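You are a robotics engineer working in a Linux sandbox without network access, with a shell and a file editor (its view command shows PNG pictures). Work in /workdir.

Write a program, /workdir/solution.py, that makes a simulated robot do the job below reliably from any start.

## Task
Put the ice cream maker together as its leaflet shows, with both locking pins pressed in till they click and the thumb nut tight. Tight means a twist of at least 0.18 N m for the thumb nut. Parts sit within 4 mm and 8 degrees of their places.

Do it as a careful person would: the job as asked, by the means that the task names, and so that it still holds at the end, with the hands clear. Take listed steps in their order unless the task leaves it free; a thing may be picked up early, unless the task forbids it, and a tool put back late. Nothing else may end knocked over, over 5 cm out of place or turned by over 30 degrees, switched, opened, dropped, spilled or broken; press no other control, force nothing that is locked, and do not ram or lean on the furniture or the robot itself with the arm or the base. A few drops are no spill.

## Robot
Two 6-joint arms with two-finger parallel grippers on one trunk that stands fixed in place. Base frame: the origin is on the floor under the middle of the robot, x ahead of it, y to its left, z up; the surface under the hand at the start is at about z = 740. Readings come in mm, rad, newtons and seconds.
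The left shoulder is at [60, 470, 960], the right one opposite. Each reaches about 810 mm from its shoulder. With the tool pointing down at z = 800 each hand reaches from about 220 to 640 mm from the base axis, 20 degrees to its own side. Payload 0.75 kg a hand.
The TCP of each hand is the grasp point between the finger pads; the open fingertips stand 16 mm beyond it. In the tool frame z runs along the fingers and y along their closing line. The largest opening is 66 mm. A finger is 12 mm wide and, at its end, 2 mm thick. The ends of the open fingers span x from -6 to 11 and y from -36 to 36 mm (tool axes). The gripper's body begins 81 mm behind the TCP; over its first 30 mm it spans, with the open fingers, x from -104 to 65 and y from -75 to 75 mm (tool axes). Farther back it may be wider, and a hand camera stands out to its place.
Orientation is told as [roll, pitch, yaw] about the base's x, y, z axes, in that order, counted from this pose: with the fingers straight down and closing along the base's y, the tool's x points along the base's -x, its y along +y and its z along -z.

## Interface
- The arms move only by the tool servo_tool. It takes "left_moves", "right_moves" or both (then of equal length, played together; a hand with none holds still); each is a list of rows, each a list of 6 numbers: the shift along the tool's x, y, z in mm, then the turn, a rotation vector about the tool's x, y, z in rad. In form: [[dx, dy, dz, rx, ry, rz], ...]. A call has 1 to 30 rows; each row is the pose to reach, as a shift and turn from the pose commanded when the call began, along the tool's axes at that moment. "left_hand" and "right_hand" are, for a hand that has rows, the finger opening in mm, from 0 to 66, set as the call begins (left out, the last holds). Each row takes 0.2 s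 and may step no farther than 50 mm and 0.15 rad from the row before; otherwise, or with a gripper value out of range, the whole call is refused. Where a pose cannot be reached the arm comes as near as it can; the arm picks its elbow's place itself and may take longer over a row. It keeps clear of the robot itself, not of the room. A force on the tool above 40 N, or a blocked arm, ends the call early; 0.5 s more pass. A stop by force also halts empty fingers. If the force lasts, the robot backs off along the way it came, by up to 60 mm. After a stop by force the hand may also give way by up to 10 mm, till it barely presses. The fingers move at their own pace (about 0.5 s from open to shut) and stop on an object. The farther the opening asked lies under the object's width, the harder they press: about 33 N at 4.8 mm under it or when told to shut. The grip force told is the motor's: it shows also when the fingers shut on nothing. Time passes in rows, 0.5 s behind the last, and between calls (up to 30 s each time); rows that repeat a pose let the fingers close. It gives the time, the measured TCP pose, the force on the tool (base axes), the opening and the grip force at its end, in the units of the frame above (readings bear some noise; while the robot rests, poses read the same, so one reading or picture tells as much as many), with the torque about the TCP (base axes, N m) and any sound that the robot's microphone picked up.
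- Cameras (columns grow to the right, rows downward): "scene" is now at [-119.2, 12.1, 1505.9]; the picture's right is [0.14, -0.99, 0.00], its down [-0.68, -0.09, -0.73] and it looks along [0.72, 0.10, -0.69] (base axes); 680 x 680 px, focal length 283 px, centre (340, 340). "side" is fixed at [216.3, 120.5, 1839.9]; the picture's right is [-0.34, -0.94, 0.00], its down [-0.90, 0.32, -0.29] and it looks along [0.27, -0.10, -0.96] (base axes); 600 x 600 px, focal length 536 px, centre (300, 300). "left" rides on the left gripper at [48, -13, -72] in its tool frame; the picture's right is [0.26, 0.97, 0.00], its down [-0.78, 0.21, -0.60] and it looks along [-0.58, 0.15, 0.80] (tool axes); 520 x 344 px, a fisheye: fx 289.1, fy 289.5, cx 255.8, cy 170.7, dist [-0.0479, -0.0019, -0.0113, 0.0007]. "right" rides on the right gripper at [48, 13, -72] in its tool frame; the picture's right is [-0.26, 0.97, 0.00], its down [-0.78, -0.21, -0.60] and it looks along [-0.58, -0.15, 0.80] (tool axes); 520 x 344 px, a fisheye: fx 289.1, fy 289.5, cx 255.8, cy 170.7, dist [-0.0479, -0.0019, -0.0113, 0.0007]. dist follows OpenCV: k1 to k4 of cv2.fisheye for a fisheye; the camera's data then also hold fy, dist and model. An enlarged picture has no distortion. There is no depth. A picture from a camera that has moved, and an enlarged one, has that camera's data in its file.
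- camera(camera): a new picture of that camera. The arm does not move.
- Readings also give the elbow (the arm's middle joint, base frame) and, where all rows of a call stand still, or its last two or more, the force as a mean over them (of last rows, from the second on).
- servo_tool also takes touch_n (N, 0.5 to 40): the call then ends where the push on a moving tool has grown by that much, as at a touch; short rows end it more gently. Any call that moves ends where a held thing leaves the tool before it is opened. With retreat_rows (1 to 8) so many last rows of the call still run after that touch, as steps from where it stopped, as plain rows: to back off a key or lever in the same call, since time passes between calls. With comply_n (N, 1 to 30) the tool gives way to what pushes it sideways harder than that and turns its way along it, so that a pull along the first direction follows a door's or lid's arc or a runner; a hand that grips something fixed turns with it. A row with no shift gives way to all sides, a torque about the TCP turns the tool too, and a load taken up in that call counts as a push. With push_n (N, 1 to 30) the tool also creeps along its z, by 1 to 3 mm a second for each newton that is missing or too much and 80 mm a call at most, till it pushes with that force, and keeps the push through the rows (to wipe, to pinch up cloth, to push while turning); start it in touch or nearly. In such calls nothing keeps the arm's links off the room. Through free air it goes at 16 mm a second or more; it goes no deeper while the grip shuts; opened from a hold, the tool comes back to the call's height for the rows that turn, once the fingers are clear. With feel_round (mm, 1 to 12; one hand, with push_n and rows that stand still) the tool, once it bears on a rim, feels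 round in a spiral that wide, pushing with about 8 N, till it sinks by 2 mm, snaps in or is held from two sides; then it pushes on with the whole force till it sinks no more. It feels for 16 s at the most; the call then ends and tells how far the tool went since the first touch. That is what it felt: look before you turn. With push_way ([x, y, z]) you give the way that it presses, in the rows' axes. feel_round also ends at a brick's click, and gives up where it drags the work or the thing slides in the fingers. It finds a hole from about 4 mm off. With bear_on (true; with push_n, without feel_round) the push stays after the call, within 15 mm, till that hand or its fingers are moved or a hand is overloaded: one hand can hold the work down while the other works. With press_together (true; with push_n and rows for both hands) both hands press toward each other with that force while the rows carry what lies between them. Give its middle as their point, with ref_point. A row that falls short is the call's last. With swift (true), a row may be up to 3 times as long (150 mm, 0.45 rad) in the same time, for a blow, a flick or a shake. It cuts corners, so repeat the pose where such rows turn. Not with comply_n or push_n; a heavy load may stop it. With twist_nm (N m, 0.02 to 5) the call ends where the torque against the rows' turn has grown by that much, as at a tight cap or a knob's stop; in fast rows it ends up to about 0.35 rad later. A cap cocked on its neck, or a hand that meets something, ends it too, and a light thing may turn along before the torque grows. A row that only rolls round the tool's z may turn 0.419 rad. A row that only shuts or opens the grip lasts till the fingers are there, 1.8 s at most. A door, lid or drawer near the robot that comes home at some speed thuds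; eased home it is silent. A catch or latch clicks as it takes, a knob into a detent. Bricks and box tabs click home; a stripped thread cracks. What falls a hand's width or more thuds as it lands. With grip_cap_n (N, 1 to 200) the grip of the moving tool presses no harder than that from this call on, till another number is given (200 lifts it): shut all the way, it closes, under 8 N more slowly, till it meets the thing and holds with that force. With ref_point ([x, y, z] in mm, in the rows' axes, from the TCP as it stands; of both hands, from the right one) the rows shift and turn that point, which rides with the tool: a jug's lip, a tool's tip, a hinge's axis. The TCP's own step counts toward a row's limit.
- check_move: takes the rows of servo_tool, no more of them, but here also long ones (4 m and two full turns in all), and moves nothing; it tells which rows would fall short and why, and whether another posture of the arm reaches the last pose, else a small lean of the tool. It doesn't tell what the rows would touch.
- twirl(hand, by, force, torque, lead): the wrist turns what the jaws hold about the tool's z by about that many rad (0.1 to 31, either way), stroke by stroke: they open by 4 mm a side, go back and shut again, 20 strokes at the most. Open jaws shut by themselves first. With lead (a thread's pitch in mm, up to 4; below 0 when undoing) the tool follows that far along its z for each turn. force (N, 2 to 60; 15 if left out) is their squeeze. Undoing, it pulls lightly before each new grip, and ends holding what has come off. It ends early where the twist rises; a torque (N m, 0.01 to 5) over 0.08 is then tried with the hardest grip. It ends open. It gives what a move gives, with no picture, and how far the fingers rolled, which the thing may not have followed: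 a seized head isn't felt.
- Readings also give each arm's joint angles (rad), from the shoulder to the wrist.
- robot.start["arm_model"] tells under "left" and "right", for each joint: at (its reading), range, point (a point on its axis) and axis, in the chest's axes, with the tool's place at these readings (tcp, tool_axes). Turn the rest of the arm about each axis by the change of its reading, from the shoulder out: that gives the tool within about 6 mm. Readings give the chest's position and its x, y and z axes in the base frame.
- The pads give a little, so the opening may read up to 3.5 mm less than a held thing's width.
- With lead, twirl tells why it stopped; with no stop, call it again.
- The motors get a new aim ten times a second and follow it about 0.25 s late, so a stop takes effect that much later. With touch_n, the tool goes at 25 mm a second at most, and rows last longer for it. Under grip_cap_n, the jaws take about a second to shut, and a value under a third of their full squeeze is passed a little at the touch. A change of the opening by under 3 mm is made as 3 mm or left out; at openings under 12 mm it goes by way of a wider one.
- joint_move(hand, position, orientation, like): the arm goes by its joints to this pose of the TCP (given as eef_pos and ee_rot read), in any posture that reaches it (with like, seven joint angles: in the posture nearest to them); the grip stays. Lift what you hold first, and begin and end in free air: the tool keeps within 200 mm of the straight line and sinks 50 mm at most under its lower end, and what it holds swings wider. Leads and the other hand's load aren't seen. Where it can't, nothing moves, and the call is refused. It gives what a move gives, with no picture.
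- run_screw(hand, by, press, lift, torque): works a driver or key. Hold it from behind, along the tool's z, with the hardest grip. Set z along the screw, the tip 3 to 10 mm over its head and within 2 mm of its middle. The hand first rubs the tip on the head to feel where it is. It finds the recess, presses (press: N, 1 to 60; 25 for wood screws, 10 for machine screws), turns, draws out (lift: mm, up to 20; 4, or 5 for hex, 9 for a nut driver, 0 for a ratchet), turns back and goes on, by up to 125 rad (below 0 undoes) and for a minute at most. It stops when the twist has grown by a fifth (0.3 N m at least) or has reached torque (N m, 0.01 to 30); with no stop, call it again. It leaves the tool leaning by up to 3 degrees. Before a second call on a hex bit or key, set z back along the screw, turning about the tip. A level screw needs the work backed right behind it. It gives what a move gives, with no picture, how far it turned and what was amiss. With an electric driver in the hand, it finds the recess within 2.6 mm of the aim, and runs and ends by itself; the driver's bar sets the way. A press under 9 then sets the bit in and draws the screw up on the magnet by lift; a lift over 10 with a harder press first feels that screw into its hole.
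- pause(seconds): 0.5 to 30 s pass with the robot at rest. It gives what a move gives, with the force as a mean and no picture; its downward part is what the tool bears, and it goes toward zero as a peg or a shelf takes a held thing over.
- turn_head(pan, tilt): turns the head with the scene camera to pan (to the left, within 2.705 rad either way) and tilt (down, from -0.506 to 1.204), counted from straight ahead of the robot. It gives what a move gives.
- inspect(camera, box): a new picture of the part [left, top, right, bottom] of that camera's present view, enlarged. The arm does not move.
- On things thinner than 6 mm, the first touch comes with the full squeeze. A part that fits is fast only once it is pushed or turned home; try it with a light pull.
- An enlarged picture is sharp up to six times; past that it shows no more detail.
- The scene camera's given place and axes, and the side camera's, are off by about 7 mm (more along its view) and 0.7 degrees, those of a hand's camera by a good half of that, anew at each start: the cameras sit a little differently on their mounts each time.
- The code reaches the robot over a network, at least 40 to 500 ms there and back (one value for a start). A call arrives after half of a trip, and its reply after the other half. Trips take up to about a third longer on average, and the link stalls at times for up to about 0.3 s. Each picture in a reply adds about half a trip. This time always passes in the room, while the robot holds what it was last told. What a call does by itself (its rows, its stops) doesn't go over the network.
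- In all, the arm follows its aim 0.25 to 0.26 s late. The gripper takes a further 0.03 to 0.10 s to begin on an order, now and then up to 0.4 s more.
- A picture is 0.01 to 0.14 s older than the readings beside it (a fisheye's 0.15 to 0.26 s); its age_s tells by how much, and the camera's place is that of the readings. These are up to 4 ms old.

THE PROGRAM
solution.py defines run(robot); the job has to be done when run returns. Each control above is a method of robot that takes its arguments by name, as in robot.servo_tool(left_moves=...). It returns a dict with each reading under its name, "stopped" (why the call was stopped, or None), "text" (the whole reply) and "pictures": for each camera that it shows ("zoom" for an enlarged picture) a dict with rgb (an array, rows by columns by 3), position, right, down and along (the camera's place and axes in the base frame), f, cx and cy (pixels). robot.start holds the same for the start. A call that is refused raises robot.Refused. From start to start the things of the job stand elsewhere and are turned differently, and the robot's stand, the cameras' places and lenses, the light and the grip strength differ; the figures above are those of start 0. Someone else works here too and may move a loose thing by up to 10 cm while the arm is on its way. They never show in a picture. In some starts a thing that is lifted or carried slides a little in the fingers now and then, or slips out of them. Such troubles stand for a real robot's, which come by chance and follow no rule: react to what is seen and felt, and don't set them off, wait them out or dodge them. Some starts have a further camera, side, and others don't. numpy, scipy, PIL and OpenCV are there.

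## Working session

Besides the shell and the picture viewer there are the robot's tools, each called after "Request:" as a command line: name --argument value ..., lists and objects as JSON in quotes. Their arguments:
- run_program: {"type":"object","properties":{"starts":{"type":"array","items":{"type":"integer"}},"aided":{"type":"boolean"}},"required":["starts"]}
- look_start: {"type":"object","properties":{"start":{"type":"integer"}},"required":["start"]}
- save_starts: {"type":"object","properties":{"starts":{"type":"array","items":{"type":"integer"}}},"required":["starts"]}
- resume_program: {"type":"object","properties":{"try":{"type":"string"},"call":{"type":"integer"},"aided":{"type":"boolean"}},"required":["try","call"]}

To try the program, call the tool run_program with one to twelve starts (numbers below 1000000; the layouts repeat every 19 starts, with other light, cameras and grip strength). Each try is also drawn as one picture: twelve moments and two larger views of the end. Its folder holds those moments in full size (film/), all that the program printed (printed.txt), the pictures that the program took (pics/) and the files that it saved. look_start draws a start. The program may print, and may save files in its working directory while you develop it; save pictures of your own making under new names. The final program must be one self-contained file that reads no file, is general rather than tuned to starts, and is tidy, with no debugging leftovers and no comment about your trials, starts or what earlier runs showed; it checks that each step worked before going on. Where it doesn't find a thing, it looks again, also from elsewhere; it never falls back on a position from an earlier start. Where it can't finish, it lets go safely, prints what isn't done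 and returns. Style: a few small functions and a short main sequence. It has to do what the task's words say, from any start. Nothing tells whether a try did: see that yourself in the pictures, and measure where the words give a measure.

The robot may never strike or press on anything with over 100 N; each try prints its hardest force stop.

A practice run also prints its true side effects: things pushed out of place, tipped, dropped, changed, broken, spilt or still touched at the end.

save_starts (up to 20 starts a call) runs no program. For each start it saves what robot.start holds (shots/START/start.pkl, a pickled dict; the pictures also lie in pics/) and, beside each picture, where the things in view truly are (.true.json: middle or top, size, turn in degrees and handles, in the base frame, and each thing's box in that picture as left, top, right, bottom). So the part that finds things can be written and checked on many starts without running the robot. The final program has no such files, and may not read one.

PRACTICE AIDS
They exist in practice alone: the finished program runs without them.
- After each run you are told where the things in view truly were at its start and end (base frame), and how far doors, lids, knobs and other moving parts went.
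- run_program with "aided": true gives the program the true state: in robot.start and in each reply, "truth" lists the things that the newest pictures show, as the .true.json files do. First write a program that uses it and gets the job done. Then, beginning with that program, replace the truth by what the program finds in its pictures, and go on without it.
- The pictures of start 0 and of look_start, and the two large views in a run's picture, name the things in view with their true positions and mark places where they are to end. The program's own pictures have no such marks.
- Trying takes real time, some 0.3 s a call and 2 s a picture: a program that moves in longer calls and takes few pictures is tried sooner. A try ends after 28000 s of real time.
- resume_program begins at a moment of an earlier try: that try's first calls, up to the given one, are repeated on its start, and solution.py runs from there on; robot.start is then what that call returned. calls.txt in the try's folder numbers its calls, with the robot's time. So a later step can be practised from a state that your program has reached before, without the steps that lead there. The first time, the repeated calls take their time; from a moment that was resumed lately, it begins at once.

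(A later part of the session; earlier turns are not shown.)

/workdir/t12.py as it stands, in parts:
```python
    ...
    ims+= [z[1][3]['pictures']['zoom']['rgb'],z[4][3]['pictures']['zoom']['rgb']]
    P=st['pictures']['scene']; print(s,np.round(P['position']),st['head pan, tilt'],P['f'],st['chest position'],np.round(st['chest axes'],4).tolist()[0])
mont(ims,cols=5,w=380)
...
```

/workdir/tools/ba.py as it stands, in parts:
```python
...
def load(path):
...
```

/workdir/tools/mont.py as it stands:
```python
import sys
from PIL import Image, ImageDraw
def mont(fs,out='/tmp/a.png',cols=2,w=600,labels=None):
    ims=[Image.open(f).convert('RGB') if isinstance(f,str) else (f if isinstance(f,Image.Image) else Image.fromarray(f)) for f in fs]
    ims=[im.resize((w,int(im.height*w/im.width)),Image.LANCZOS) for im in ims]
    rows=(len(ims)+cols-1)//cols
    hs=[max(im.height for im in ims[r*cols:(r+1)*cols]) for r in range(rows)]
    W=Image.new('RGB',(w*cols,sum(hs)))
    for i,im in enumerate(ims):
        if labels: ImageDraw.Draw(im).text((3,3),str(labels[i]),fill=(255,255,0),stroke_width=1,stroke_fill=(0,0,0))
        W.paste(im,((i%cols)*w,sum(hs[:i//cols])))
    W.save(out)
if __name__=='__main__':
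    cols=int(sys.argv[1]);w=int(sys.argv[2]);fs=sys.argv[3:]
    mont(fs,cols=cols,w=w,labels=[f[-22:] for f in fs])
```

View /tmp/a.png

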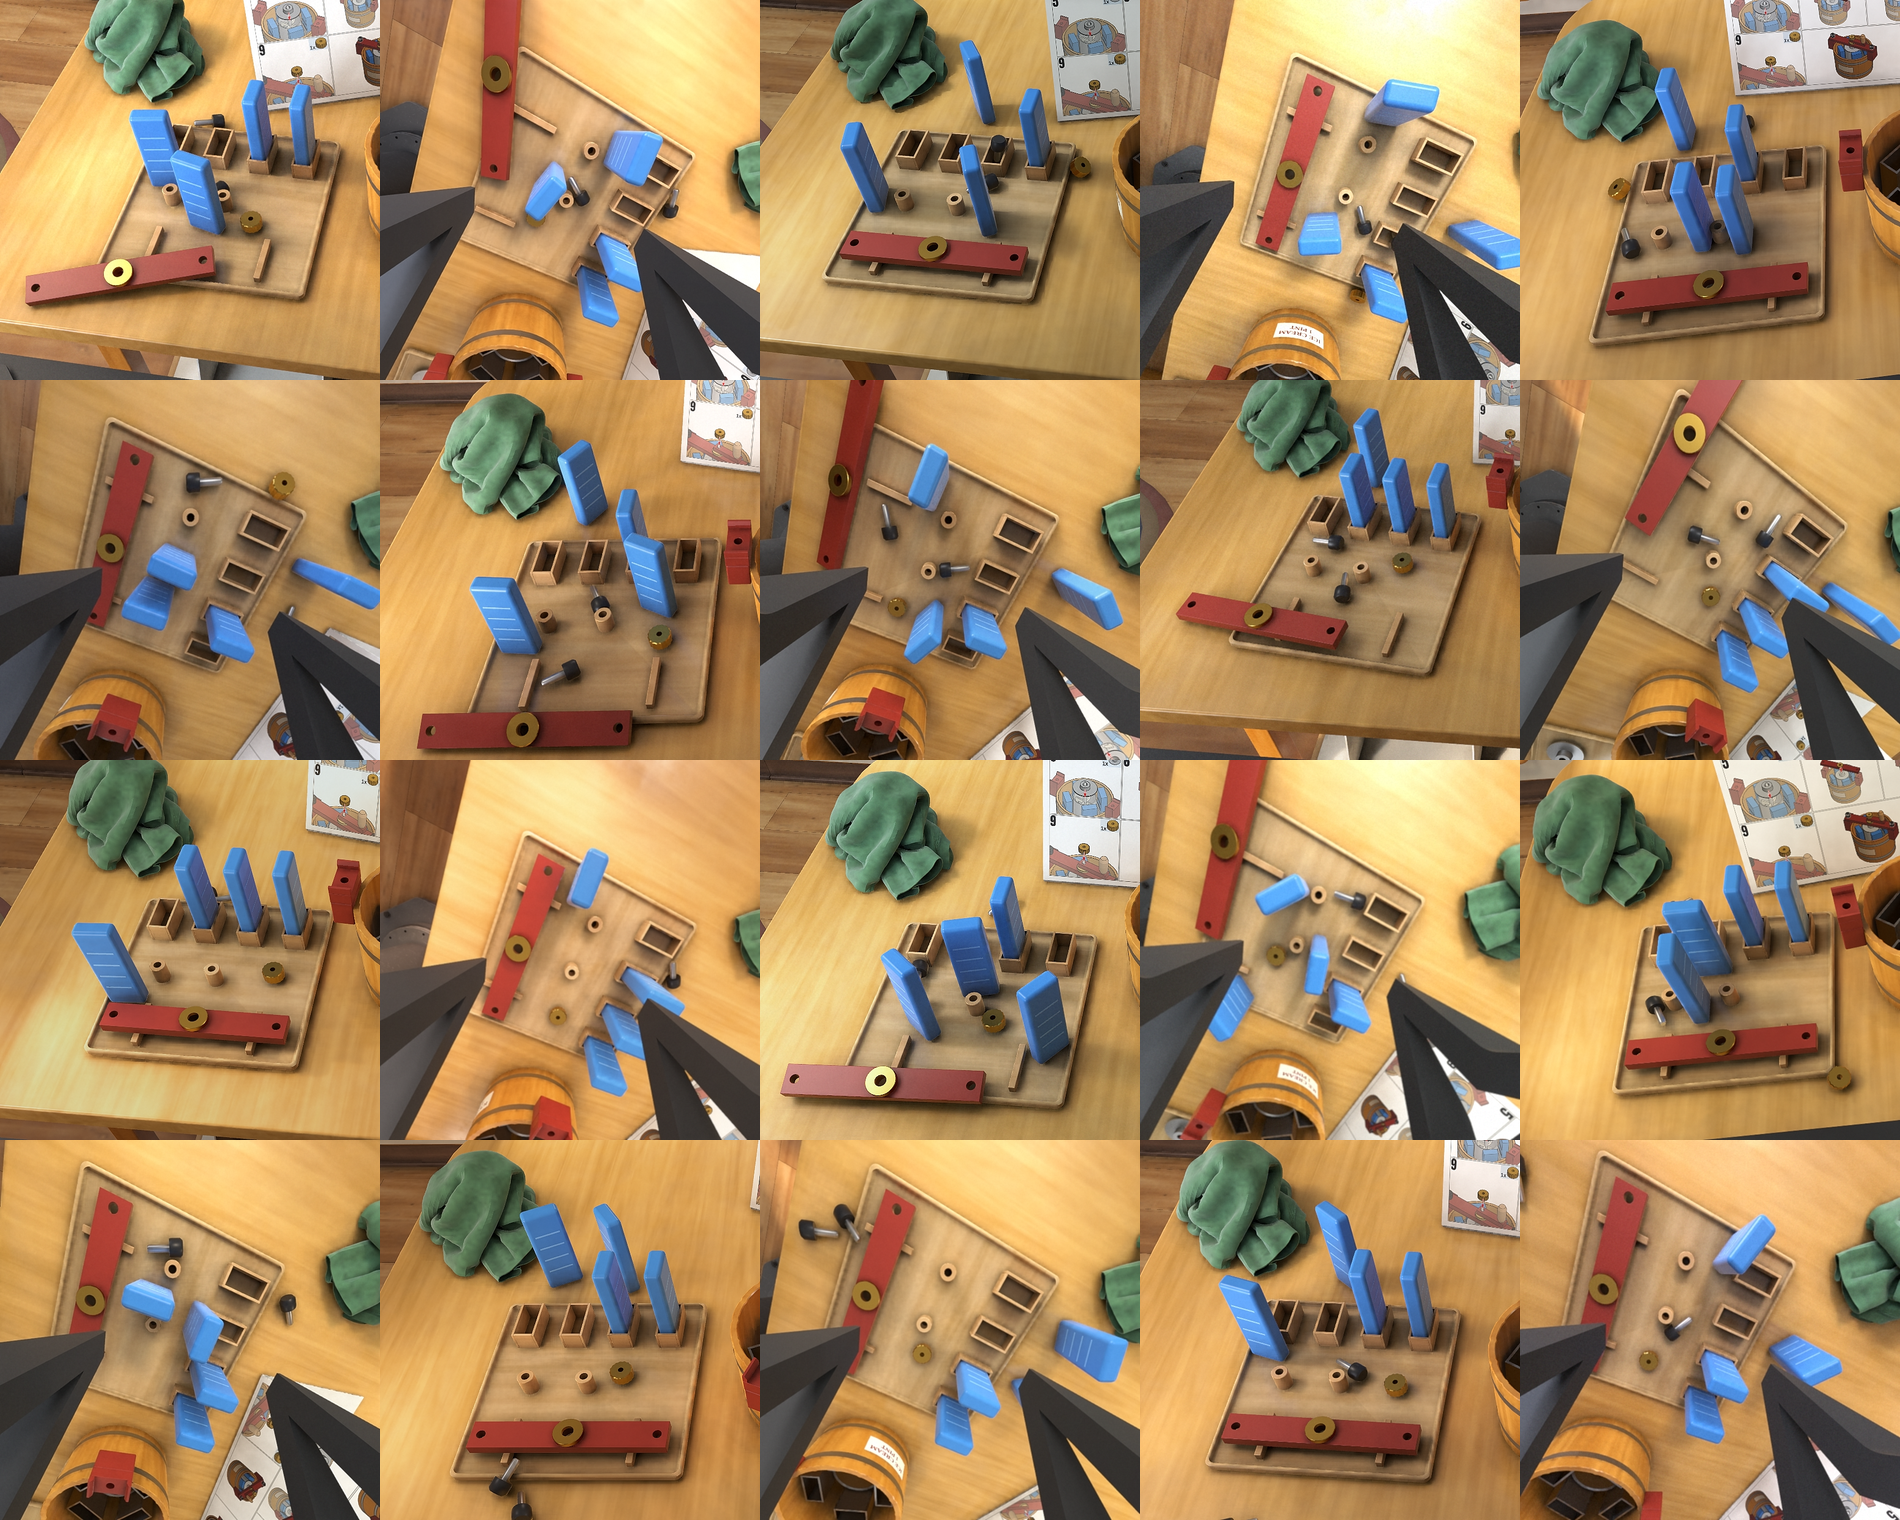

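```bash
mkdir -p /workdir/src /workdir/old && cd /workdir && mv t[0-9]*.py exp*.py ba[0-4]*.pkl old/ && cat > src/a_geometry.py <<'E'
"""Puts the ice cream maker together.

Parts are found by fitting their shapes to the edges in enlarged pictures. One Kalman filter holds
the poses of all parts and the errors of the arms and cameras. Lengths are in mm, angles in rad,
poses are 4 x 4 matrices, and a small change of pose is a shift followed by a rotation vector.
"""
import itertools

import cv2
import numpy as np
from numpy.linalg import inv, norm
from scipy.spatial.transform import Rotation

X, Y, Z = range(3)
DEG = np.pi / 180
EYE = np.eye(4)
TABLE = 740
rng = np.random.default_rng(1)


class Trouble(Exception):
    """A step did not work."""


# ---------------------------------------------------------------- geometry

def exp(change):
    change = np.asarray(change, float)
    pose = np.tile(EYE, change.shape[:-1] + (1, 1))
    turns = Rotation.from_rotvec(change[..., 3:].reshape(-1, 3))
    pose[..., :3, :3] = turns.as_matrix().reshape(change.shape[:-1] + (3, 3))
    pose[..., :3, 3] = change[..., :3]
    return pose


def log(pose):
    return np.r_[pose[:3, 3], Rotation.from_matrix(pose[:3, :3]).as_rotvec()]


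def shift(x=0, y=0, z=0):
    pose = EYE.copy()
    pose[:3, 3] = x, y, z
    return pose


def turn(axis, angle):
    pose = np.tile(EYE, np.shape(angle) + (1, 1))
    i, j = (axis + 1) % 3, (axis + 2) % 3
    pose[..., i, i] = pose[..., j, j] = np.cos(angle)
    pose[..., j, i], pose[..., i, j] = np.sin(angle), -np.sin(angle)
    return pose


def along(pose, vectors):
    return vectors @ np.swapaxes(pose[..., :3, :3], -1, -2)


def at(pose, points):
    points = np.asarray(points, float)
    return along(pose, points) + (pose[..., None, :3, 3] if points.ndim > 1 else pose[..., :3, 3])


def unit(vectors):
    return vectors / (norm(vectors, axis=-1, keepdims=True) + 1e-12)


def adjoint(pose):
    """Takes a small change from a pose's own axes to those it is given in."""
    R = pose[:3, :3]
    return np.block([[R, np.cross(pose[:3, 3], R.T).T], [0 * R, R]])


def spread(mm, degrees):
    return np.r_[np.broadcast_to(mm, 3), np.broadcast_to(degrees, 3) * DEG]


def circle(count):
    return np.arange(count) * 2 * np.pi / count


E
cat > src/b_shapes.py <<'E'
# ---------------------------------------------------------------- shapes

EDGE_STEP = 0.7
CUBE = np.array(list(itertools.product((0, 1), repeat=3)))


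def edge(points, tangents, face_a, face_b, radius=0):
    """Rows of point, tangent, the normals of the two faces that meet there, and rounding radius."""
    columns = np.broadcast_arrays(points, tangents, face_a, face_b)
    return np.c_[np.hstack(columns), np.full(len(points), radius)]


def straight_edge(start, end, *faces):
    count = int(norm(end - start) / EDGE_STEP) + 1
    return edge(np.linspace(start, end, count + 2)[1:-1], unit(end - start), *faces)


def ring(radius, z, count, centre=(0, 0)):
    angles = circle(count)
    return np.c_[radius * np.cos(angles), radius * np.sin(angles), np.full(count, z)] + [*centre, 0]


class Solid:
    """The space behind some planes, and within an upright cylinder if given, less a hole."""

    def __init__(self, planes, skin, edges, disc=None, rounding=0):
        self.planes, self.skin, self.edges = np.array(planes, float), skin, edges
        self.disc, self.rounding, self.hole = disc, rounding, None

    def distance(self, points):
        gap = (points @ self.planes[:, :3].T - self.planes[:, 3]).max(-1)
        if self.disc:
            gap = np.maximum(gap, norm(points[..., :2] - self.disc[:2], axis=-1) - self.disc[2])
        return np.maximum(gap, -self.hole.distance(points)) if self.hole else gap

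    def span(self, eye, rays, grow):
        rate = rays @ self.planes[:, :3].T + 1e-12
        cut = (self.planes[:, 3] + grow - self.planes[:, :3] @ eye) / rate
        enter, leave = np.where(rate < 0, cut, 0).max(1), np.where(rate > 0, cut, 1).min(1)
        if self.disc:
            off, length = eye[:2] - self.disc[:2], (rays[:, :2] ** 2).sum(1) + 1e-12
            middle = -rays[:, :2] @ off / length
            half = np.sqrt(np.maximum(middle ** 2 - (off @ off - (self.disc[2] + grow) ** 2) / length, 0))
            enter, leave = np.maximum(enter, middle - half), np.minimum(leave, middle + half)
        return np.maximum(enter, 0), np.minimum(leave, 1)

    def hides(self, eye, points):
        enter, leave = self.span(eye, points - eye, -0.2 - 0.42 * self.rounding)
        if not self.hole:
            return enter < leave
        hole_enter, hole_leave = self.hole.span(eye, points - eye, 0.2)
        return (enter < leave) & ((hole_enter > enter) | (hole_leave < leave))


def hexahedron(corners, lines="btv", rounding=0, grain=10):
    """A solid from 8 corners in CUBE's order; lines picks its bottom, top and vertical edges."""
    corners, planes, edges = np.array(corners, float), {}, []
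    for axis, side in itertools.product(range(3), (0, 1)):
        face = corners[CUBE[:, axis] == side]
        normal = unit(np.cross(face[3] - face[0], face[2] - face[1]))
        normal *= np.sign(normal @ (face.mean(0) - corners.mean(0)))
        planes[axis, side] = np.r_[normal, (face @ normal).max() + rounding]
    for (i, a), (j, b) in itertools.combinations(planes, 2):
        if i != j and ("bt"[b] if j == Z else "v") in lines:
            ends = corners[(CUBE[:, i] == a) & (CUBE[:, j] == b)]
            edges.append(straight_edge(*ends, planes[i, a][:3], planes[j, b][:3], rounding))
    steps = [np.linspace(0, 1, 2 + int(norm(corners[k] - corners[0]) / grain)) for k in (4, 2, 1)]
    lattice = np.array([p for p in itertools.product(*steps) if min(p) == 0 or max(p) == 1])
    skin = np.where(CUBE, lattice[:, None], 1 - lattice[:, None]).prod(2) @ corners
    skin += rounding * np.sign(skin - corners.mean(0)) * ((lattice == 0) | (lattice == 1))
    return Solid(list(planes.values()), skin, edges, rounding=rounding)


def block(low, high, pose=EYE, lines="btv", rounding=0, grain=10):
    corners = np.where(CUBE, np.subtract(high, rounding), np.add(low, rounding))
    return hexahedron(at(pose, corners), lines, rounding, grain)


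def tube(radius, bottom, top, centre=(0, 0), lines="btv"):
    edges, up = [], np.eye(3)[Z]
    out = ring(1, 0, int(2 * np.pi * radius / EDGE_STEP))
    for key, z, face in (("b", bottom, -up), ("t", top, up)):
        if key in lines:
            edges.append(edge(radius * out + [*centre, z], np.cross(up, out), out, face))
    for side in ring(1, 0, 4) if "v" in lines else ():
        edges.append(straight_edge(np.r_[centre, bottom], np.r_[centre, top], side, np.cross(up, side), radius))
    levels = np.linspace(bottom, top, 2 + int((top - bottom) / 15))
    skin = np.vstack([ring(radius, z, 8 + int(radius / 2), centre) for z in levels])
    return Solid([[0, 0, -1, -bottom], [0, 0, 1, top]], skin, edges, (*centre, radius))


def hollow(solid, hole):
    """Cuts an upright hole through a solid."""
    solid.hole, solid.edges = hole, solid.edges + hole.edges
    hole.planes[abs(hole.planes[:, Z]) > 0.9, 3] += 1000
    return solid


def pipe(radius, bore, bottom, top, centre=(0, 0), lines="btv"):
    return hollow(tube(radius, bottom, top, centre, lines), tube(bore, bottom, top, centre, "t"))


def well(x, y, wall, bottom, top, pose=EYE, lines="t"):
    return hollow(block([-x - wall, -y - wall, bottom], [x + wall, y + wall, top], pose, lines),
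                  block([-x, -y, bottom], [x, y, top], pose, "t"))


class Shape:
    """Some solids, and spots within them that show a colour."""

    def __init__(self, solids, colour=None, spots=()):
        self.solids, self.colour, self.spots = solids, colour, np.array(spots, float)
        self.skin = np.vstack([solid.skin for solid in solids])
        self.edges = np.vstack([np.zeros((0, 13))] + [rows for solid in solids for rows in solid.edges])
        self.rank = np.arange(len(self.edges)) * 0.618034 % 1
        self.low, self.high = self.skin.min(0), self.skin.max(0)
        self.middle, self.radius = (self.low + self.high) / 2, norm(self.high - self.low) / 2

    def distance(self, points):
        return np.min([solid.distance(points) for solid in self.solids], 0)

    def hides(self, eye, points):
        hidden = np.zeros(len(points), bool)
        near = norm(np.cross(unit(points - eye), self.middle - eye), axis=1) < self.radius
        if near.any():
            hidden[near] = np.any([solid.hides(eye, points[near]) for solid in self.solids], 0)
        return hidden


FLOOR, SEAT, HOLE_X = 10, 148.3, 100
ENDS = turn(Z, circle(2))
POCKETS = turn(Z, circle(4) + np.pi / 4) @ shift(56) @ turn(Z, np.pi / 2)

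TUB = Shape(
    [pipe(88.6, 81.8, 0, 125.5, lines="tv"), pipe(41, 38, FLOOR, 41.5, lines="t"),
     hollow(tube(89.2, 21.6, 31.9, lines="bt"), tube(85, 0, 1, lines="")),
     hollow(tube(89.2, 96, 106.5, lines="bt"), tube(85, 0, 1, lines=""))]
    + [well(24.2, 11.3, 3.2, FLOOR, 85.5, pocket) for pocket in POCKETS]
    + [hollow(block([86.9, -23.1, 102], [112.5, 23.1, SEAT], end), tube(4.3, 0, SEAT, at(end, [HOLE_X, 0, 0])[:2], "t"))
       for end in ENDS]
    + [block([86.9, y, SEAT], [112.5, y + 4.6, 156], end, "tv") for end in ENDS for y in (-23.1, 18.5)],
    "red", [[x, y, 140] for x in (-100, 100) for y in (-13, 13)])
PACK = Shape([block([-23, -10, 0], [23, 10, 125], rounding=4.8)],
             "blue", [[x, 0, z] for x in (-17, 17) for z in (10, 45, 80, 115)])
CAN = Shape([pipe(36, 33.6, 0, 115)], "grey", ring(22, 115, 6))
DASHER = Shape(
    [tube(5.8, 0, 149.4, lines="tv"), block([-3.9, -3.9, 149.4], [3.9, 3.9, 159.4], lines="tv"),
     tube(2.6, 159.4, 171, lines="tv"), block([-1.9, -24, 41], [1.9, 24, 55])]
    + [block([x, -1.9, 14], [x + 9, 1.9, 84.5], lines="v") for x in (-32, 23)]
    + [block([-32, -1.9, z], [32, 1.9, z + height], turn(Z, yaw))
       for z, height in ((0, 14), (84.5, 12)) for yaw in (0, np.pi / 2)],
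    "grey", [*ring(25, 91, 4), [-27, 0, 60], [27, 0, 60]])
LID = Shape([pipe(38.2, 6.8, 5.5, 8.6, lines="bt"), pipe(15, 6.8, 8.6, 22), pipe(33, 6.8, 0, 5.5, lines="")],
            "grey", ring(28, 8, 6))
BAR = Shape(
    [hollow(block([a, -17.4, 0], [b, 17.4, 11.7], lines=""), tube(radius, 0, 11.7, (x, 0), "t"))
     for a, b, x, radius in ((-111.8, -30, -HOLE_X, 4.8), (-30, 30, 0, 6.3), (30, 111.8, HOLE_X, 4.8))]
    + [hollow(block([-111.8, -17.4, 0], [111.8, 17.4, 11.7]), block([-110, -16, 0], [110, 16, 1], lines="")),
       pipe(16.9, 6.3, 11.7, 18)],
    "red", [[x, y, 8] for x in (-85, -45, 45, 85) for y in (-10, 10)])
PIN = Shape([tube(3.1, 0, 26.1, lines="bv"), tube(10.3, 26.1, 39, lines="bv"), tube(7.7, 39, 42, lines="t")],
            "black", ring(5, 34, 4))
CRANK = Shape(
    [hollow(block([-10.4, -9.7, 0], [68.3, 9.7, 11.6]), block([-4.3, -4.3, 0], [4.3, 4.3, 11.6], lines="t")),
     tube(11.4, 16, 52, (57.4, 0), "v"), tube(8, 52, 58, (57.4, 0), "t")],
    "red", [[x, 0, 8] for x in (10, 22, 34)])
NUT = Shape([pipe(13.4, 3, 5.6, 17), pipe(8, 3, 0, 5.6, lines="")], "brass", ring(8, 15, 5))
TRAY = [well(126, 126, 4, 0, 11), block([-126, -126, 0], [126, 126, 6], lines="", grain=130)]
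PACK_TRAY = Shape(
    TRAY + [well(24.2, 11.2, 3, 6, 30.8, shift(84.5, y), "tv") for y in (-90, -30, 30, 90)]
    + [pipe(9.8, 4.5, 6, 29.7, (-5.5, y), "tv") for y in (0, 70)]
    + [block([-115.5, y - 3.8, 6], [-55.5, y + 3.8, 15.6], lines="t") for y in (-70, 70)])
CAN_TRAY = Shape(TRAY + [pipe(38.5, 33.2, 6, 25, (65.3, -59.7), "tv")])


def taper(levels, side, lines, grain):
    """A stretch of finger between two cross-sections, each z, x from, x to, y from, y to."""
    corners = [[levels[k][1 + i], side * levels[k][3 + j], levels[k][0]] for i, j, k in CUBE]
    return hexahedron(corners, lines, grain=grain)


TIP, KNUCKLE, ROOT = (16, -0.7, 9.1, 0, 2), (-30, -17.9, 18.4, 4.85, 22), (-56, -28, 31, 7.6, 29)
FINGERS = [Shape([taper((KNUCKLE, TIP), side, "tv", 6), taper((ROOT, KNUCKLE), side, "", 14),
                  taper(((-75, -21, 21, 0, 29), ROOT), side, "", 20)]) for side in (-1, 1)]
PALM = Shape([block([-35, -75, -100], [20, 75, -75], lines="", grain=14),
              block([-104, -25, -135], [-35, 25, -88], lines="", grain=16),
              block([20, -35, -100], [65, 35, -78], lines="", grain=16), tube(42, -235, -100, lines="")])
FOREARM = Shape([block([-35, -35, -300], [35, 35, 0], lines="", grain=36)])


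E
cat > src/c_pictures.py <<'E'
# ---------------------------------------------------------------- pictures

DIRECTIONS = 12


def ramp(value, start, end):
    return np.clip((value - start) / (end - start), 0, 1)


def colour_maps(rgb):
    r, g, b = np.moveaxis(cv2.GaussianBlur(rgb.astype(np.float32) + 5, (0, 0), 1), 2, 0)
    return {"blue": ramp(b / r, 1.2, 1.6),
            "red": ramp(g / r, 0.66, 0.54) * ramp(b / g, 0.6, 0.8),
            "grey": ramp(b / r, 0.68, 0.82) * ramp(b / r, 1.6, 1.35),
            "black": ramp(r, 110, 80) * ramp(b / r, 0.6, 0.8),
            "brass": ramp((g - b) / (r - b + 3), 0.5, 0.68) * ramp(b / r, 0.62, 0.45) * ramp(g / r, 1.15, 1.05)}


def edge_distances(image):
    """For each direction, how far each pixel is from an edge that faces that way."""
    dx, dy = (cv2.Sobel(image, cv2.CV_32F, *order) / 8 for order in ((1, 0), (0, 1)))
    facing = np.arctan2(2 * (dx * dy).sum(2), (dx * dx - dy * dy).sum(2)) / 2
    strength = 1000 * np.sqrt((dx * dx + dy * dy).sum(2))
    edges = cv2.Canny(*[(strength * f(facing)).astype(np.int16) for f in (np.cos, np.sin)], 130, 260, L2gradient=True)
    others = [(edges == 0) | (np.cos(2 * facing - angle) < np.cos(32 * DEG)) for angle in circle(DIRECTIONS)]
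    return np.array([cv2.distanceTransform(other.astype(np.uint8), cv2.DIST_L2, 3) for other in others])


def given_pose(picture):
    pose = shift(*picture["position"])
    axes = np.transpose([picture["right"], picture["down"], picture["along"]])
    pose[:3, :3] = Rotation.from_matrix(axes).as_matrix()
    return pose


def outline(edges, poses):
    """Edge points and tangents as a camera sees them at these poses, and which face the camera."""
    point, tangent, face_a, face_b, radius = np.split(edges, [3, 6, 9, 12], 1)
    eye = inv(poses)[..., :3, 3]
    front_a, front_b = (eye @ face.T > (point * face).sum(1) for face in (face_a, face_b))
    rounded = radius[:, 0] > 0
    out = unit(np.cross(tangent[rounded], eye[..., None, :] - point[rounded]))
    out *= np.sign((out * (face_a + face_b)[rounded]).sum(-1, keepdims=True))
    points = at(poses, point)
    points[..., rounded, :] += along(poses, out * radius[rounded])
    return points, along(poses, tangent), np.where(rounded, front_a != front_b, front_a | front_b)


def climb(score, poses, steps, rounds=6):
    """The best pose that a random search finds, from these poses on; steps draws changes."""
    for k in range(rounds):
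        best = poses[np.argsort(-score(poses, 0.7 ** k))[:max(4, len(poses) // 30)]]
        changes = exp(steps(20 * len(best)) * 0.75 ** k)
        poses = np.concatenate([best, np.repeat(best, 20, 0) @ changes])
    scores = score(poses, 0.7 ** rounds)
    return poses[scores.argmax()], scores.max()


class View:
    """An enlarged picture. Points and poses in its methods are in the camera's own axes."""

    def __init__(self, picture, camera):
        self.camera, self.pose, self.rgb = camera, camera.pose, picture["rgb"]
        self.focus, self.centre = picture["f"], np.array([picture["cx"], picture["cy"]]) - 0.5
        self.size = np.array(self.rgb.shape[1::-1])
        self.image = cv2.GaussianBlur(np.sqrt(self.rgb.astype(np.float32) + 4), (0, 0), 1)
        self.distances, self.blockers = edge_distances(self.image), []

    def pixels(self, points):
        """Where points show, and whether that is within the picture."""
        pixels = points[..., :2] / np.maximum(points[..., 2:], 1) * self.focus + self.centre
        clipped = np.clip(pixels, 3, self.size - 4)
        return clipped, (clipped == pixels).all(-1) & (points[..., Z] > 15)

    def directions(self, points, tangents):
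        depth = np.maximum(points[..., 2:], 1)
        return (tangents[..., :2] - points[..., :2] / depth * tangents[..., 2:]) * self.focus / depth

    def hidden(self, points, blockers):
        hidden = np.zeros(len(points), bool)
        for shape, pose in blockers:
            hidden |= shape.hides(inv(pose)[:3, 3], at(inv(pose), points))
        return hidden

    def visible_edges(self, shape, pose, blockers, most):
        """Edge rows that show, about 5 pixels apart or else thinned to the given number."""
        points, tangents, shown = outline(shape.edges, pose)
        crowding = shape.rank / (norm(self.directions(points, tangents), axis=1) * EDGE_STEP / 5 + 1e-9)
        rows = np.flatnonzero(shown & (crowding < 1) & self.pixels(points)[1])
        rows = rows[np.argsort(crowding[rows])][:4 * most]
        return shape.edges[rows[~self.hidden(points[rows], blockers + [(shape, pose)])][:most]]

    def agreement(self, edges, poses, blur):
        """How well each edge point lies on an edge of the picture, whether it shows, and where."""
        points, tangents, shown = outline(edges, poses)
        pixels, inside = self.pixels(points)
        way = self.directions(points, tangents)
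        facing = np.rint(np.arctan2(way[..., 0], -way[..., 1]) * DIRECTIONS / np.pi).astype(int) % DIRECTIONS
        column, row = np.moveaxis(np.rint(pixels).astype(int), -1, 0)
        return 1 / (1 + (self.distances[facing, row, column] / blur) ** 2), shown & inside, points

    def nearest_edges(self, pixels, normals, reach):
        """The offset along each normal to the likeliest edge, and a weight for it."""
        offsets = np.arange(-2 * np.ceil(reach) - 2, 2 * np.ceil(reach) + 3)
        profile = 0
        for side in (-2, 0, 2):
            grid = (pixels + side * normals[:, ::-1] * [-1, 1])[:, None] + offsets[:, None] * normals[:, None]
            profile += cv2.remap(self.image, grid.astype(np.float32), None, cv2.INTER_LINEAR, None, cv2.BORDER_REPLICATE)
        slope, offsets = norm(profile[:, 2:] - profile[:, :-2], axis=2) / 6, offsets[2:-2]
        before, here, after = slope[:, :-2], slope[:, 1:-1], slope[:, 2:]
        weights = ((here >= before) & (here > after)) * here ** 2 / (here ** 2 + 0.2 ** 2)
        best = np.arange(len(pixels)), np.argmax(weights * np.exp(-0.5 * (offsets / reach) ** 2), 1)
        bend = np.minimum((before - 2 * here + after)[best], -1e-6)
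        return offsets[best[1]] + np.clip(0.5 * (before - after)[best] / bend, -0.5, 0.5), weights[best]

    def search(self, edges, pose, cover):
        """The pose, likely under this covariance, at which the edges agree best with the picture."""
        def draw(count):
            return rng.multivariate_normal(np.zeros(6), cover, count, method="eigh", check_valid="ignore")

        def score(poses, scale):
            agree, shown, _ = self.agreement(edges, poses, max(1.5, blur * scale))
            changes = inv(pose) @ poses
            changes = np.c_[changes[:, :3, 3], Rotation.from_matrix(changes[:, :3, :3]).as_rotvec()]
            return (agree * shown).mean(1) - 0.006 * (changes @ sureness * changes).sum(1)

        sureness = inv(cover)
        scatter = self.pixels(at(pose @ exp(draw(30)), edges[:, :3]))[0].std(0).mean()
        blur, count = np.clip(scatter / 3, 1.5, 8), int(np.clip(300 * scatter, 300, 4000))
        return climb(score, pose @ exp(1.3 * draw(count)), lambda n: 0.4 * draw(n))[0]

    def fit(self, shape, expected, cover, blockers):
        """A shape's pose near the expected one: pose, information matrix and vector, and quality.

        The quality is the share of its edge points that lie on edges; None if too few would show.
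        """
        edges = self.visible_edges(shape, expected, blockers, 120)
        if len(edges) < 20:
            return expected, None, None, None
        pose = self.search(edges, expected, cover)
        for reach in (3, 2, 1.5, 1.5, 1.2):
            edges = self.visible_edges(shape, pose, blockers, 400) if reach >= 2 else edges
            if len(edges) < 15:
                return expected, None, None, 0
            points, tangents, _ = outline(edges, pose)
            normals = unit(self.directions(points, tangents))[:, ::-1] * [-1, 1]
            offsets, found = self.nearest_edges(self.pixels(points)[0], normals, reach)
            pull = np.c_[normals, -(normals * points[:, :2]).sum(1) / points[:, Z]] * self.focus / points[:, 2:]
            slopes = np.c_[pull, np.cross(points, pull)] @ adjoint(pose)
            weights = found / (1 + (offsets / reach) ** 2) ** 2 / (0.6 + len(edges) / 150)
            matrix, vector, last = slopes.T * weights @ slopes, slopes.T @ (weights * offsets), pose
            pose = pose @ exp(np.linalg.solve(matrix + inv(cover), vector + inv(cover) @ log(inv(pose) @ expected)))
        tolerance = max(1.2, 0.3 * self.focus / norm(pose[:3, 3]))
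        return last, matrix, vector, np.mean((found > 0.25) & (abs(offsets) < tolerance))


E
cat > src/d_belief.py <<'E'
# ---------------------------------------------------------------- what is known

class Belief:
    """The joint covariance of all estimates."""

    def __init__(self):
        self.cover, self.estimates = np.zeros((0, 0)), []

    def enrol(self, estimate, deviations):
        old = len(self.cover)
        self.cover = np.pad(self.cover, (0, len(deviations)))
        self.cover[old:, old:] = np.diag(np.square(deviations))
        self.estimates.append(estimate)
        return slice(old, len(self.cover))

    def relation(self, body, camera):
        """A body's pose in another's axes, and how it changes with the estimates."""
        return inv(camera.pose) @ body.pose, adjoint(inv(body.pose)) @ (body.slopes() - camera.slopes())

    def update(self, body, camera, seen, matrix, vector):
        """Takes in a measured pose of a body, given with its information matrix and vector."""
        centred = adjoint(shift(*body.shape.middle))
        model_error = centred @ np.diag(spread(0.1, 0.1) ** 2) @ centred.T
        matrix, vector = (np.linalg.solve(np.eye(6) + matrix @ model_error, x) for x in (matrix, vector))
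        done = np.zeros(len(self.cover))
        for _ in range(3):
            expected, slopes = self.relation(body, camera)
            gain = self.cover @ slopes.T @ inv(np.eye(6) + matrix @ slopes @ self.cover @ slopes.T)
            step = gain @ (vector + matrix @ (slopes @ done - log(inv(seen) @ expected))) - done
            for estimate in self.estimates:
                estimate.correct(step[estimate.slot])
            done += step
        self.cover -= gain @ matrix @ slopes @ self.cover
        self.cover = (self.cover + self.cover.T) / 2


class Body:
    """A part, hand or camera, with an uncertain pose on its parent (None is the room)."""

    def __init__(self, belief, name, shape=None, parent=None, local=EYE, deviations=np.zeros(6)):
        self.belief, self.name, self.shape, self.parent, self.local = belief, name, shape, parent, local
        self.slot = belief.enrol(self, deviations)

    @property
    def pose(self):
        return self.parent.pose @ self.local if self.parent else self.local

    def slopes(self):
        """How the pose changes with the estimates, in the room's axes."""
        slopes = self.parent.slopes() if self.parent else np.zeros((6, len(self.belief.cover)))
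        slopes[:, self.slot] += adjoint(self.pose)
        return slopes

    def correct(self, change):
        self.local = self.local @ exp(change)

    def loosen(self, deviations, about=None):
        """Allows for an unseen move, given along the axes of the pose `about`."""
        mapping = np.eye(6) if about is None else adjoint(inv(self.pose) @ about)
        self.belief.cover[self.slot, self.slot] += mapping * np.square(deviations) @ mapping.T

    def fade(self, share):
        self.belief.cover[self.slot] *= share
        self.belief.cover[:, self.slot] *= share

    def put(self, pose, parent, deviations, about=None):
        """Starts afresh at this pose."""
        self.parent, self.local = parent, inv(parent.pose) @ pose if parent else pose
        self.fade(0)
        self.loosen(deviations, about)

    def attach(self, parent):
        """From now on it moves with this parent."""
        pose, slopes = self.pose, self.slopes() - (parent.slopes() if parent else 0)
        mapping = np.eye(len(self.belief.cover))
        mapping[self.slot] = adjoint(inv(pose)) @ slopes
        self.belief.cover = mapping @ self.belief.cover @ mapping.T
        self.parent, self.local = parent, inv(parent.pose) @ pose if parent else pose


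E
cat tools/ba.py >/dev/null; python3 - <<'E'
import pickle,sys
sys.path.insert(0,'/workdir/tools')
d=pickle.load(open('/workdir/ba5.pkl','rb'))
for x in d if isinstance(d,(list,tuple)) else [d]:
    if isinstance(x,dict): print({k:round(float(v),1) for k,v in x.items()} if all(isinstance(v,(int,float)) for v in x.values()) else list(x.keys())[:10])
E
grep -n "delta\|torques" old/t*.py | head -20
```

```text
{'tub_h': 125.4, 'tub_r': 88.6, 'tub_ri': 81.8, 'pk_r': 55.9, 'pk_l': 24.2, 'pk_w': 11.2, 'pk_t': 3.4, 'pk_h': 85.1, 'ring_r': 38.7, 'ring_t': 1.6, 'ring_h': 40.0, 'br_x0': 86.9, 'br_x1': 112.5, 'br_w': 18.7, 'br_t': 4.6, 'br_h': 148.0, 'br_top': 156.0, 'br_z0': 101.8, 'hole_x': 99.9, 'hole_r': 4.3, 'hoop_r': 89.2, 'h1a': 21.6, 'h1b': 31.9, 'h2a': 96.0, 'h2b': 106.5, 'pack_l': 22.9, 'pack_w': 10.0, 'pack_h': 125.0, 'pack_r': 4.8, 'can_r': 36.0, 'can_ri': 33.6, 'can_h': 115.0, 'lid_r': 38.2, 'lid_z0': 8.6, 'lid_z1': 8.6, 'hub_r': 15.0, 'hub_h': 22.0, 'lid_ri': 6.8, 'bar_l': 111.8, 'bar_w': 17.4, 'bar_h': 11.7, 'boss_r': 16.9, 'boss_h': 18.0, 'boss_ri': 6.3, 'bhole_x': 99.9, 'bhole_r': 4.8, 'cr_x0': -10.4, 'cr_x1': 68.3, 'cr_w': 9.7, 'cr_h': 11.6, 'sq': 4.3, 'han_x': 57.4, 'han_r': 11.4, 'han_h': 58.0, 'han_tr': 8.0, 'han_z': 52.0, 'head_r': 10.0, 'head_z0': 26.1, 'head_z1': 39.0, 'head_tr': 7.7, 'pin_h': 42.0, 'pin_r': 3.1, 'nut_r': 13.4, 'nut_z0': 5.6, 'nut_h': 17.0, 'nut_ri': 3.0, 'da_w': 32.0, 'da_t': 1.9, 'da_b': 8.9, 'da_h': 96.5, 'da_z0': 0.0, 'sh_r': 5.8, 'sh_h': 149.4, 'sq_h': 159.4, 'sq_w': 3.9, 'st_r': 2.6, 'st_h': 171.0, 'rack_x': 84.4, 'rack_l': 24.2, 'rack_w': 11.2, 'rack_t': 3.0, 'rack_h': 30.8, 'so_x': -5.5, 'so_y': 70.1, 'so_y2': 0.1, 'so_r': 9.8, 'so_ri': 4.5, 'so_h': 29.7, 'rail_x': -85.6, 'rail_y': 70.0, 'rail_l': 29.7, 'rail_w': 3.8, 'rail_h': 15.6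, 'cup_x': 65.3, 'cup_y': 59.7, 'cup_r': 38.5, 'cup_ri': 33.2, 'cup_h': 24.9}
old/t5.py:12:            t=torques(h,q);dq=x[:6].copy()
old/t5.py:17:            f=lambda x:np.r_[np.concatenate([delta(pred(x,q,mode),T)*[1,1,1,250,250,250] for q,T,v in data]),x[:6]/.05,x[6:9]/3,x[9:12]/.005,x[12:18]/.1,x[18:]/.03]
old/t5.py:22:            qt=ik_any(h,T@inv(mount(h)@twist(r.x[6:12])));print(v.i,np.round(q,2),np.round(torques(h,q),2),np.round(np.degrees(qt-q),1) if qt is not None else None,np.round(ee,1))
old/t6.py:10:        pred=lambda x,q:chain(h,q+x[:6]+x[12:18]*torques(h,q))[2]@mount(h)@twist(x[6:12])
old/t6.py:11:        f=lambda x:np.r_[np.concatenate([delta(pred(x,q),T)*[1,1,1,250,250,250] for q,T,v in data]),x[:6]/.05,x[6:9]/3,x[9:12]/.005,x[12:18]/.01]
old/t7.py:11:        qc=ik_any(h,frame(b[2],b[3]));d=delta(frame(a[2],a[3]),frame(b[2],b[3]))*.2
old/t7.py:14:        E.append(np.degrees(joints(b[4],h)-qc));S.append(np.degrees(qc-q2));TT.append(torques(h,qc))
```

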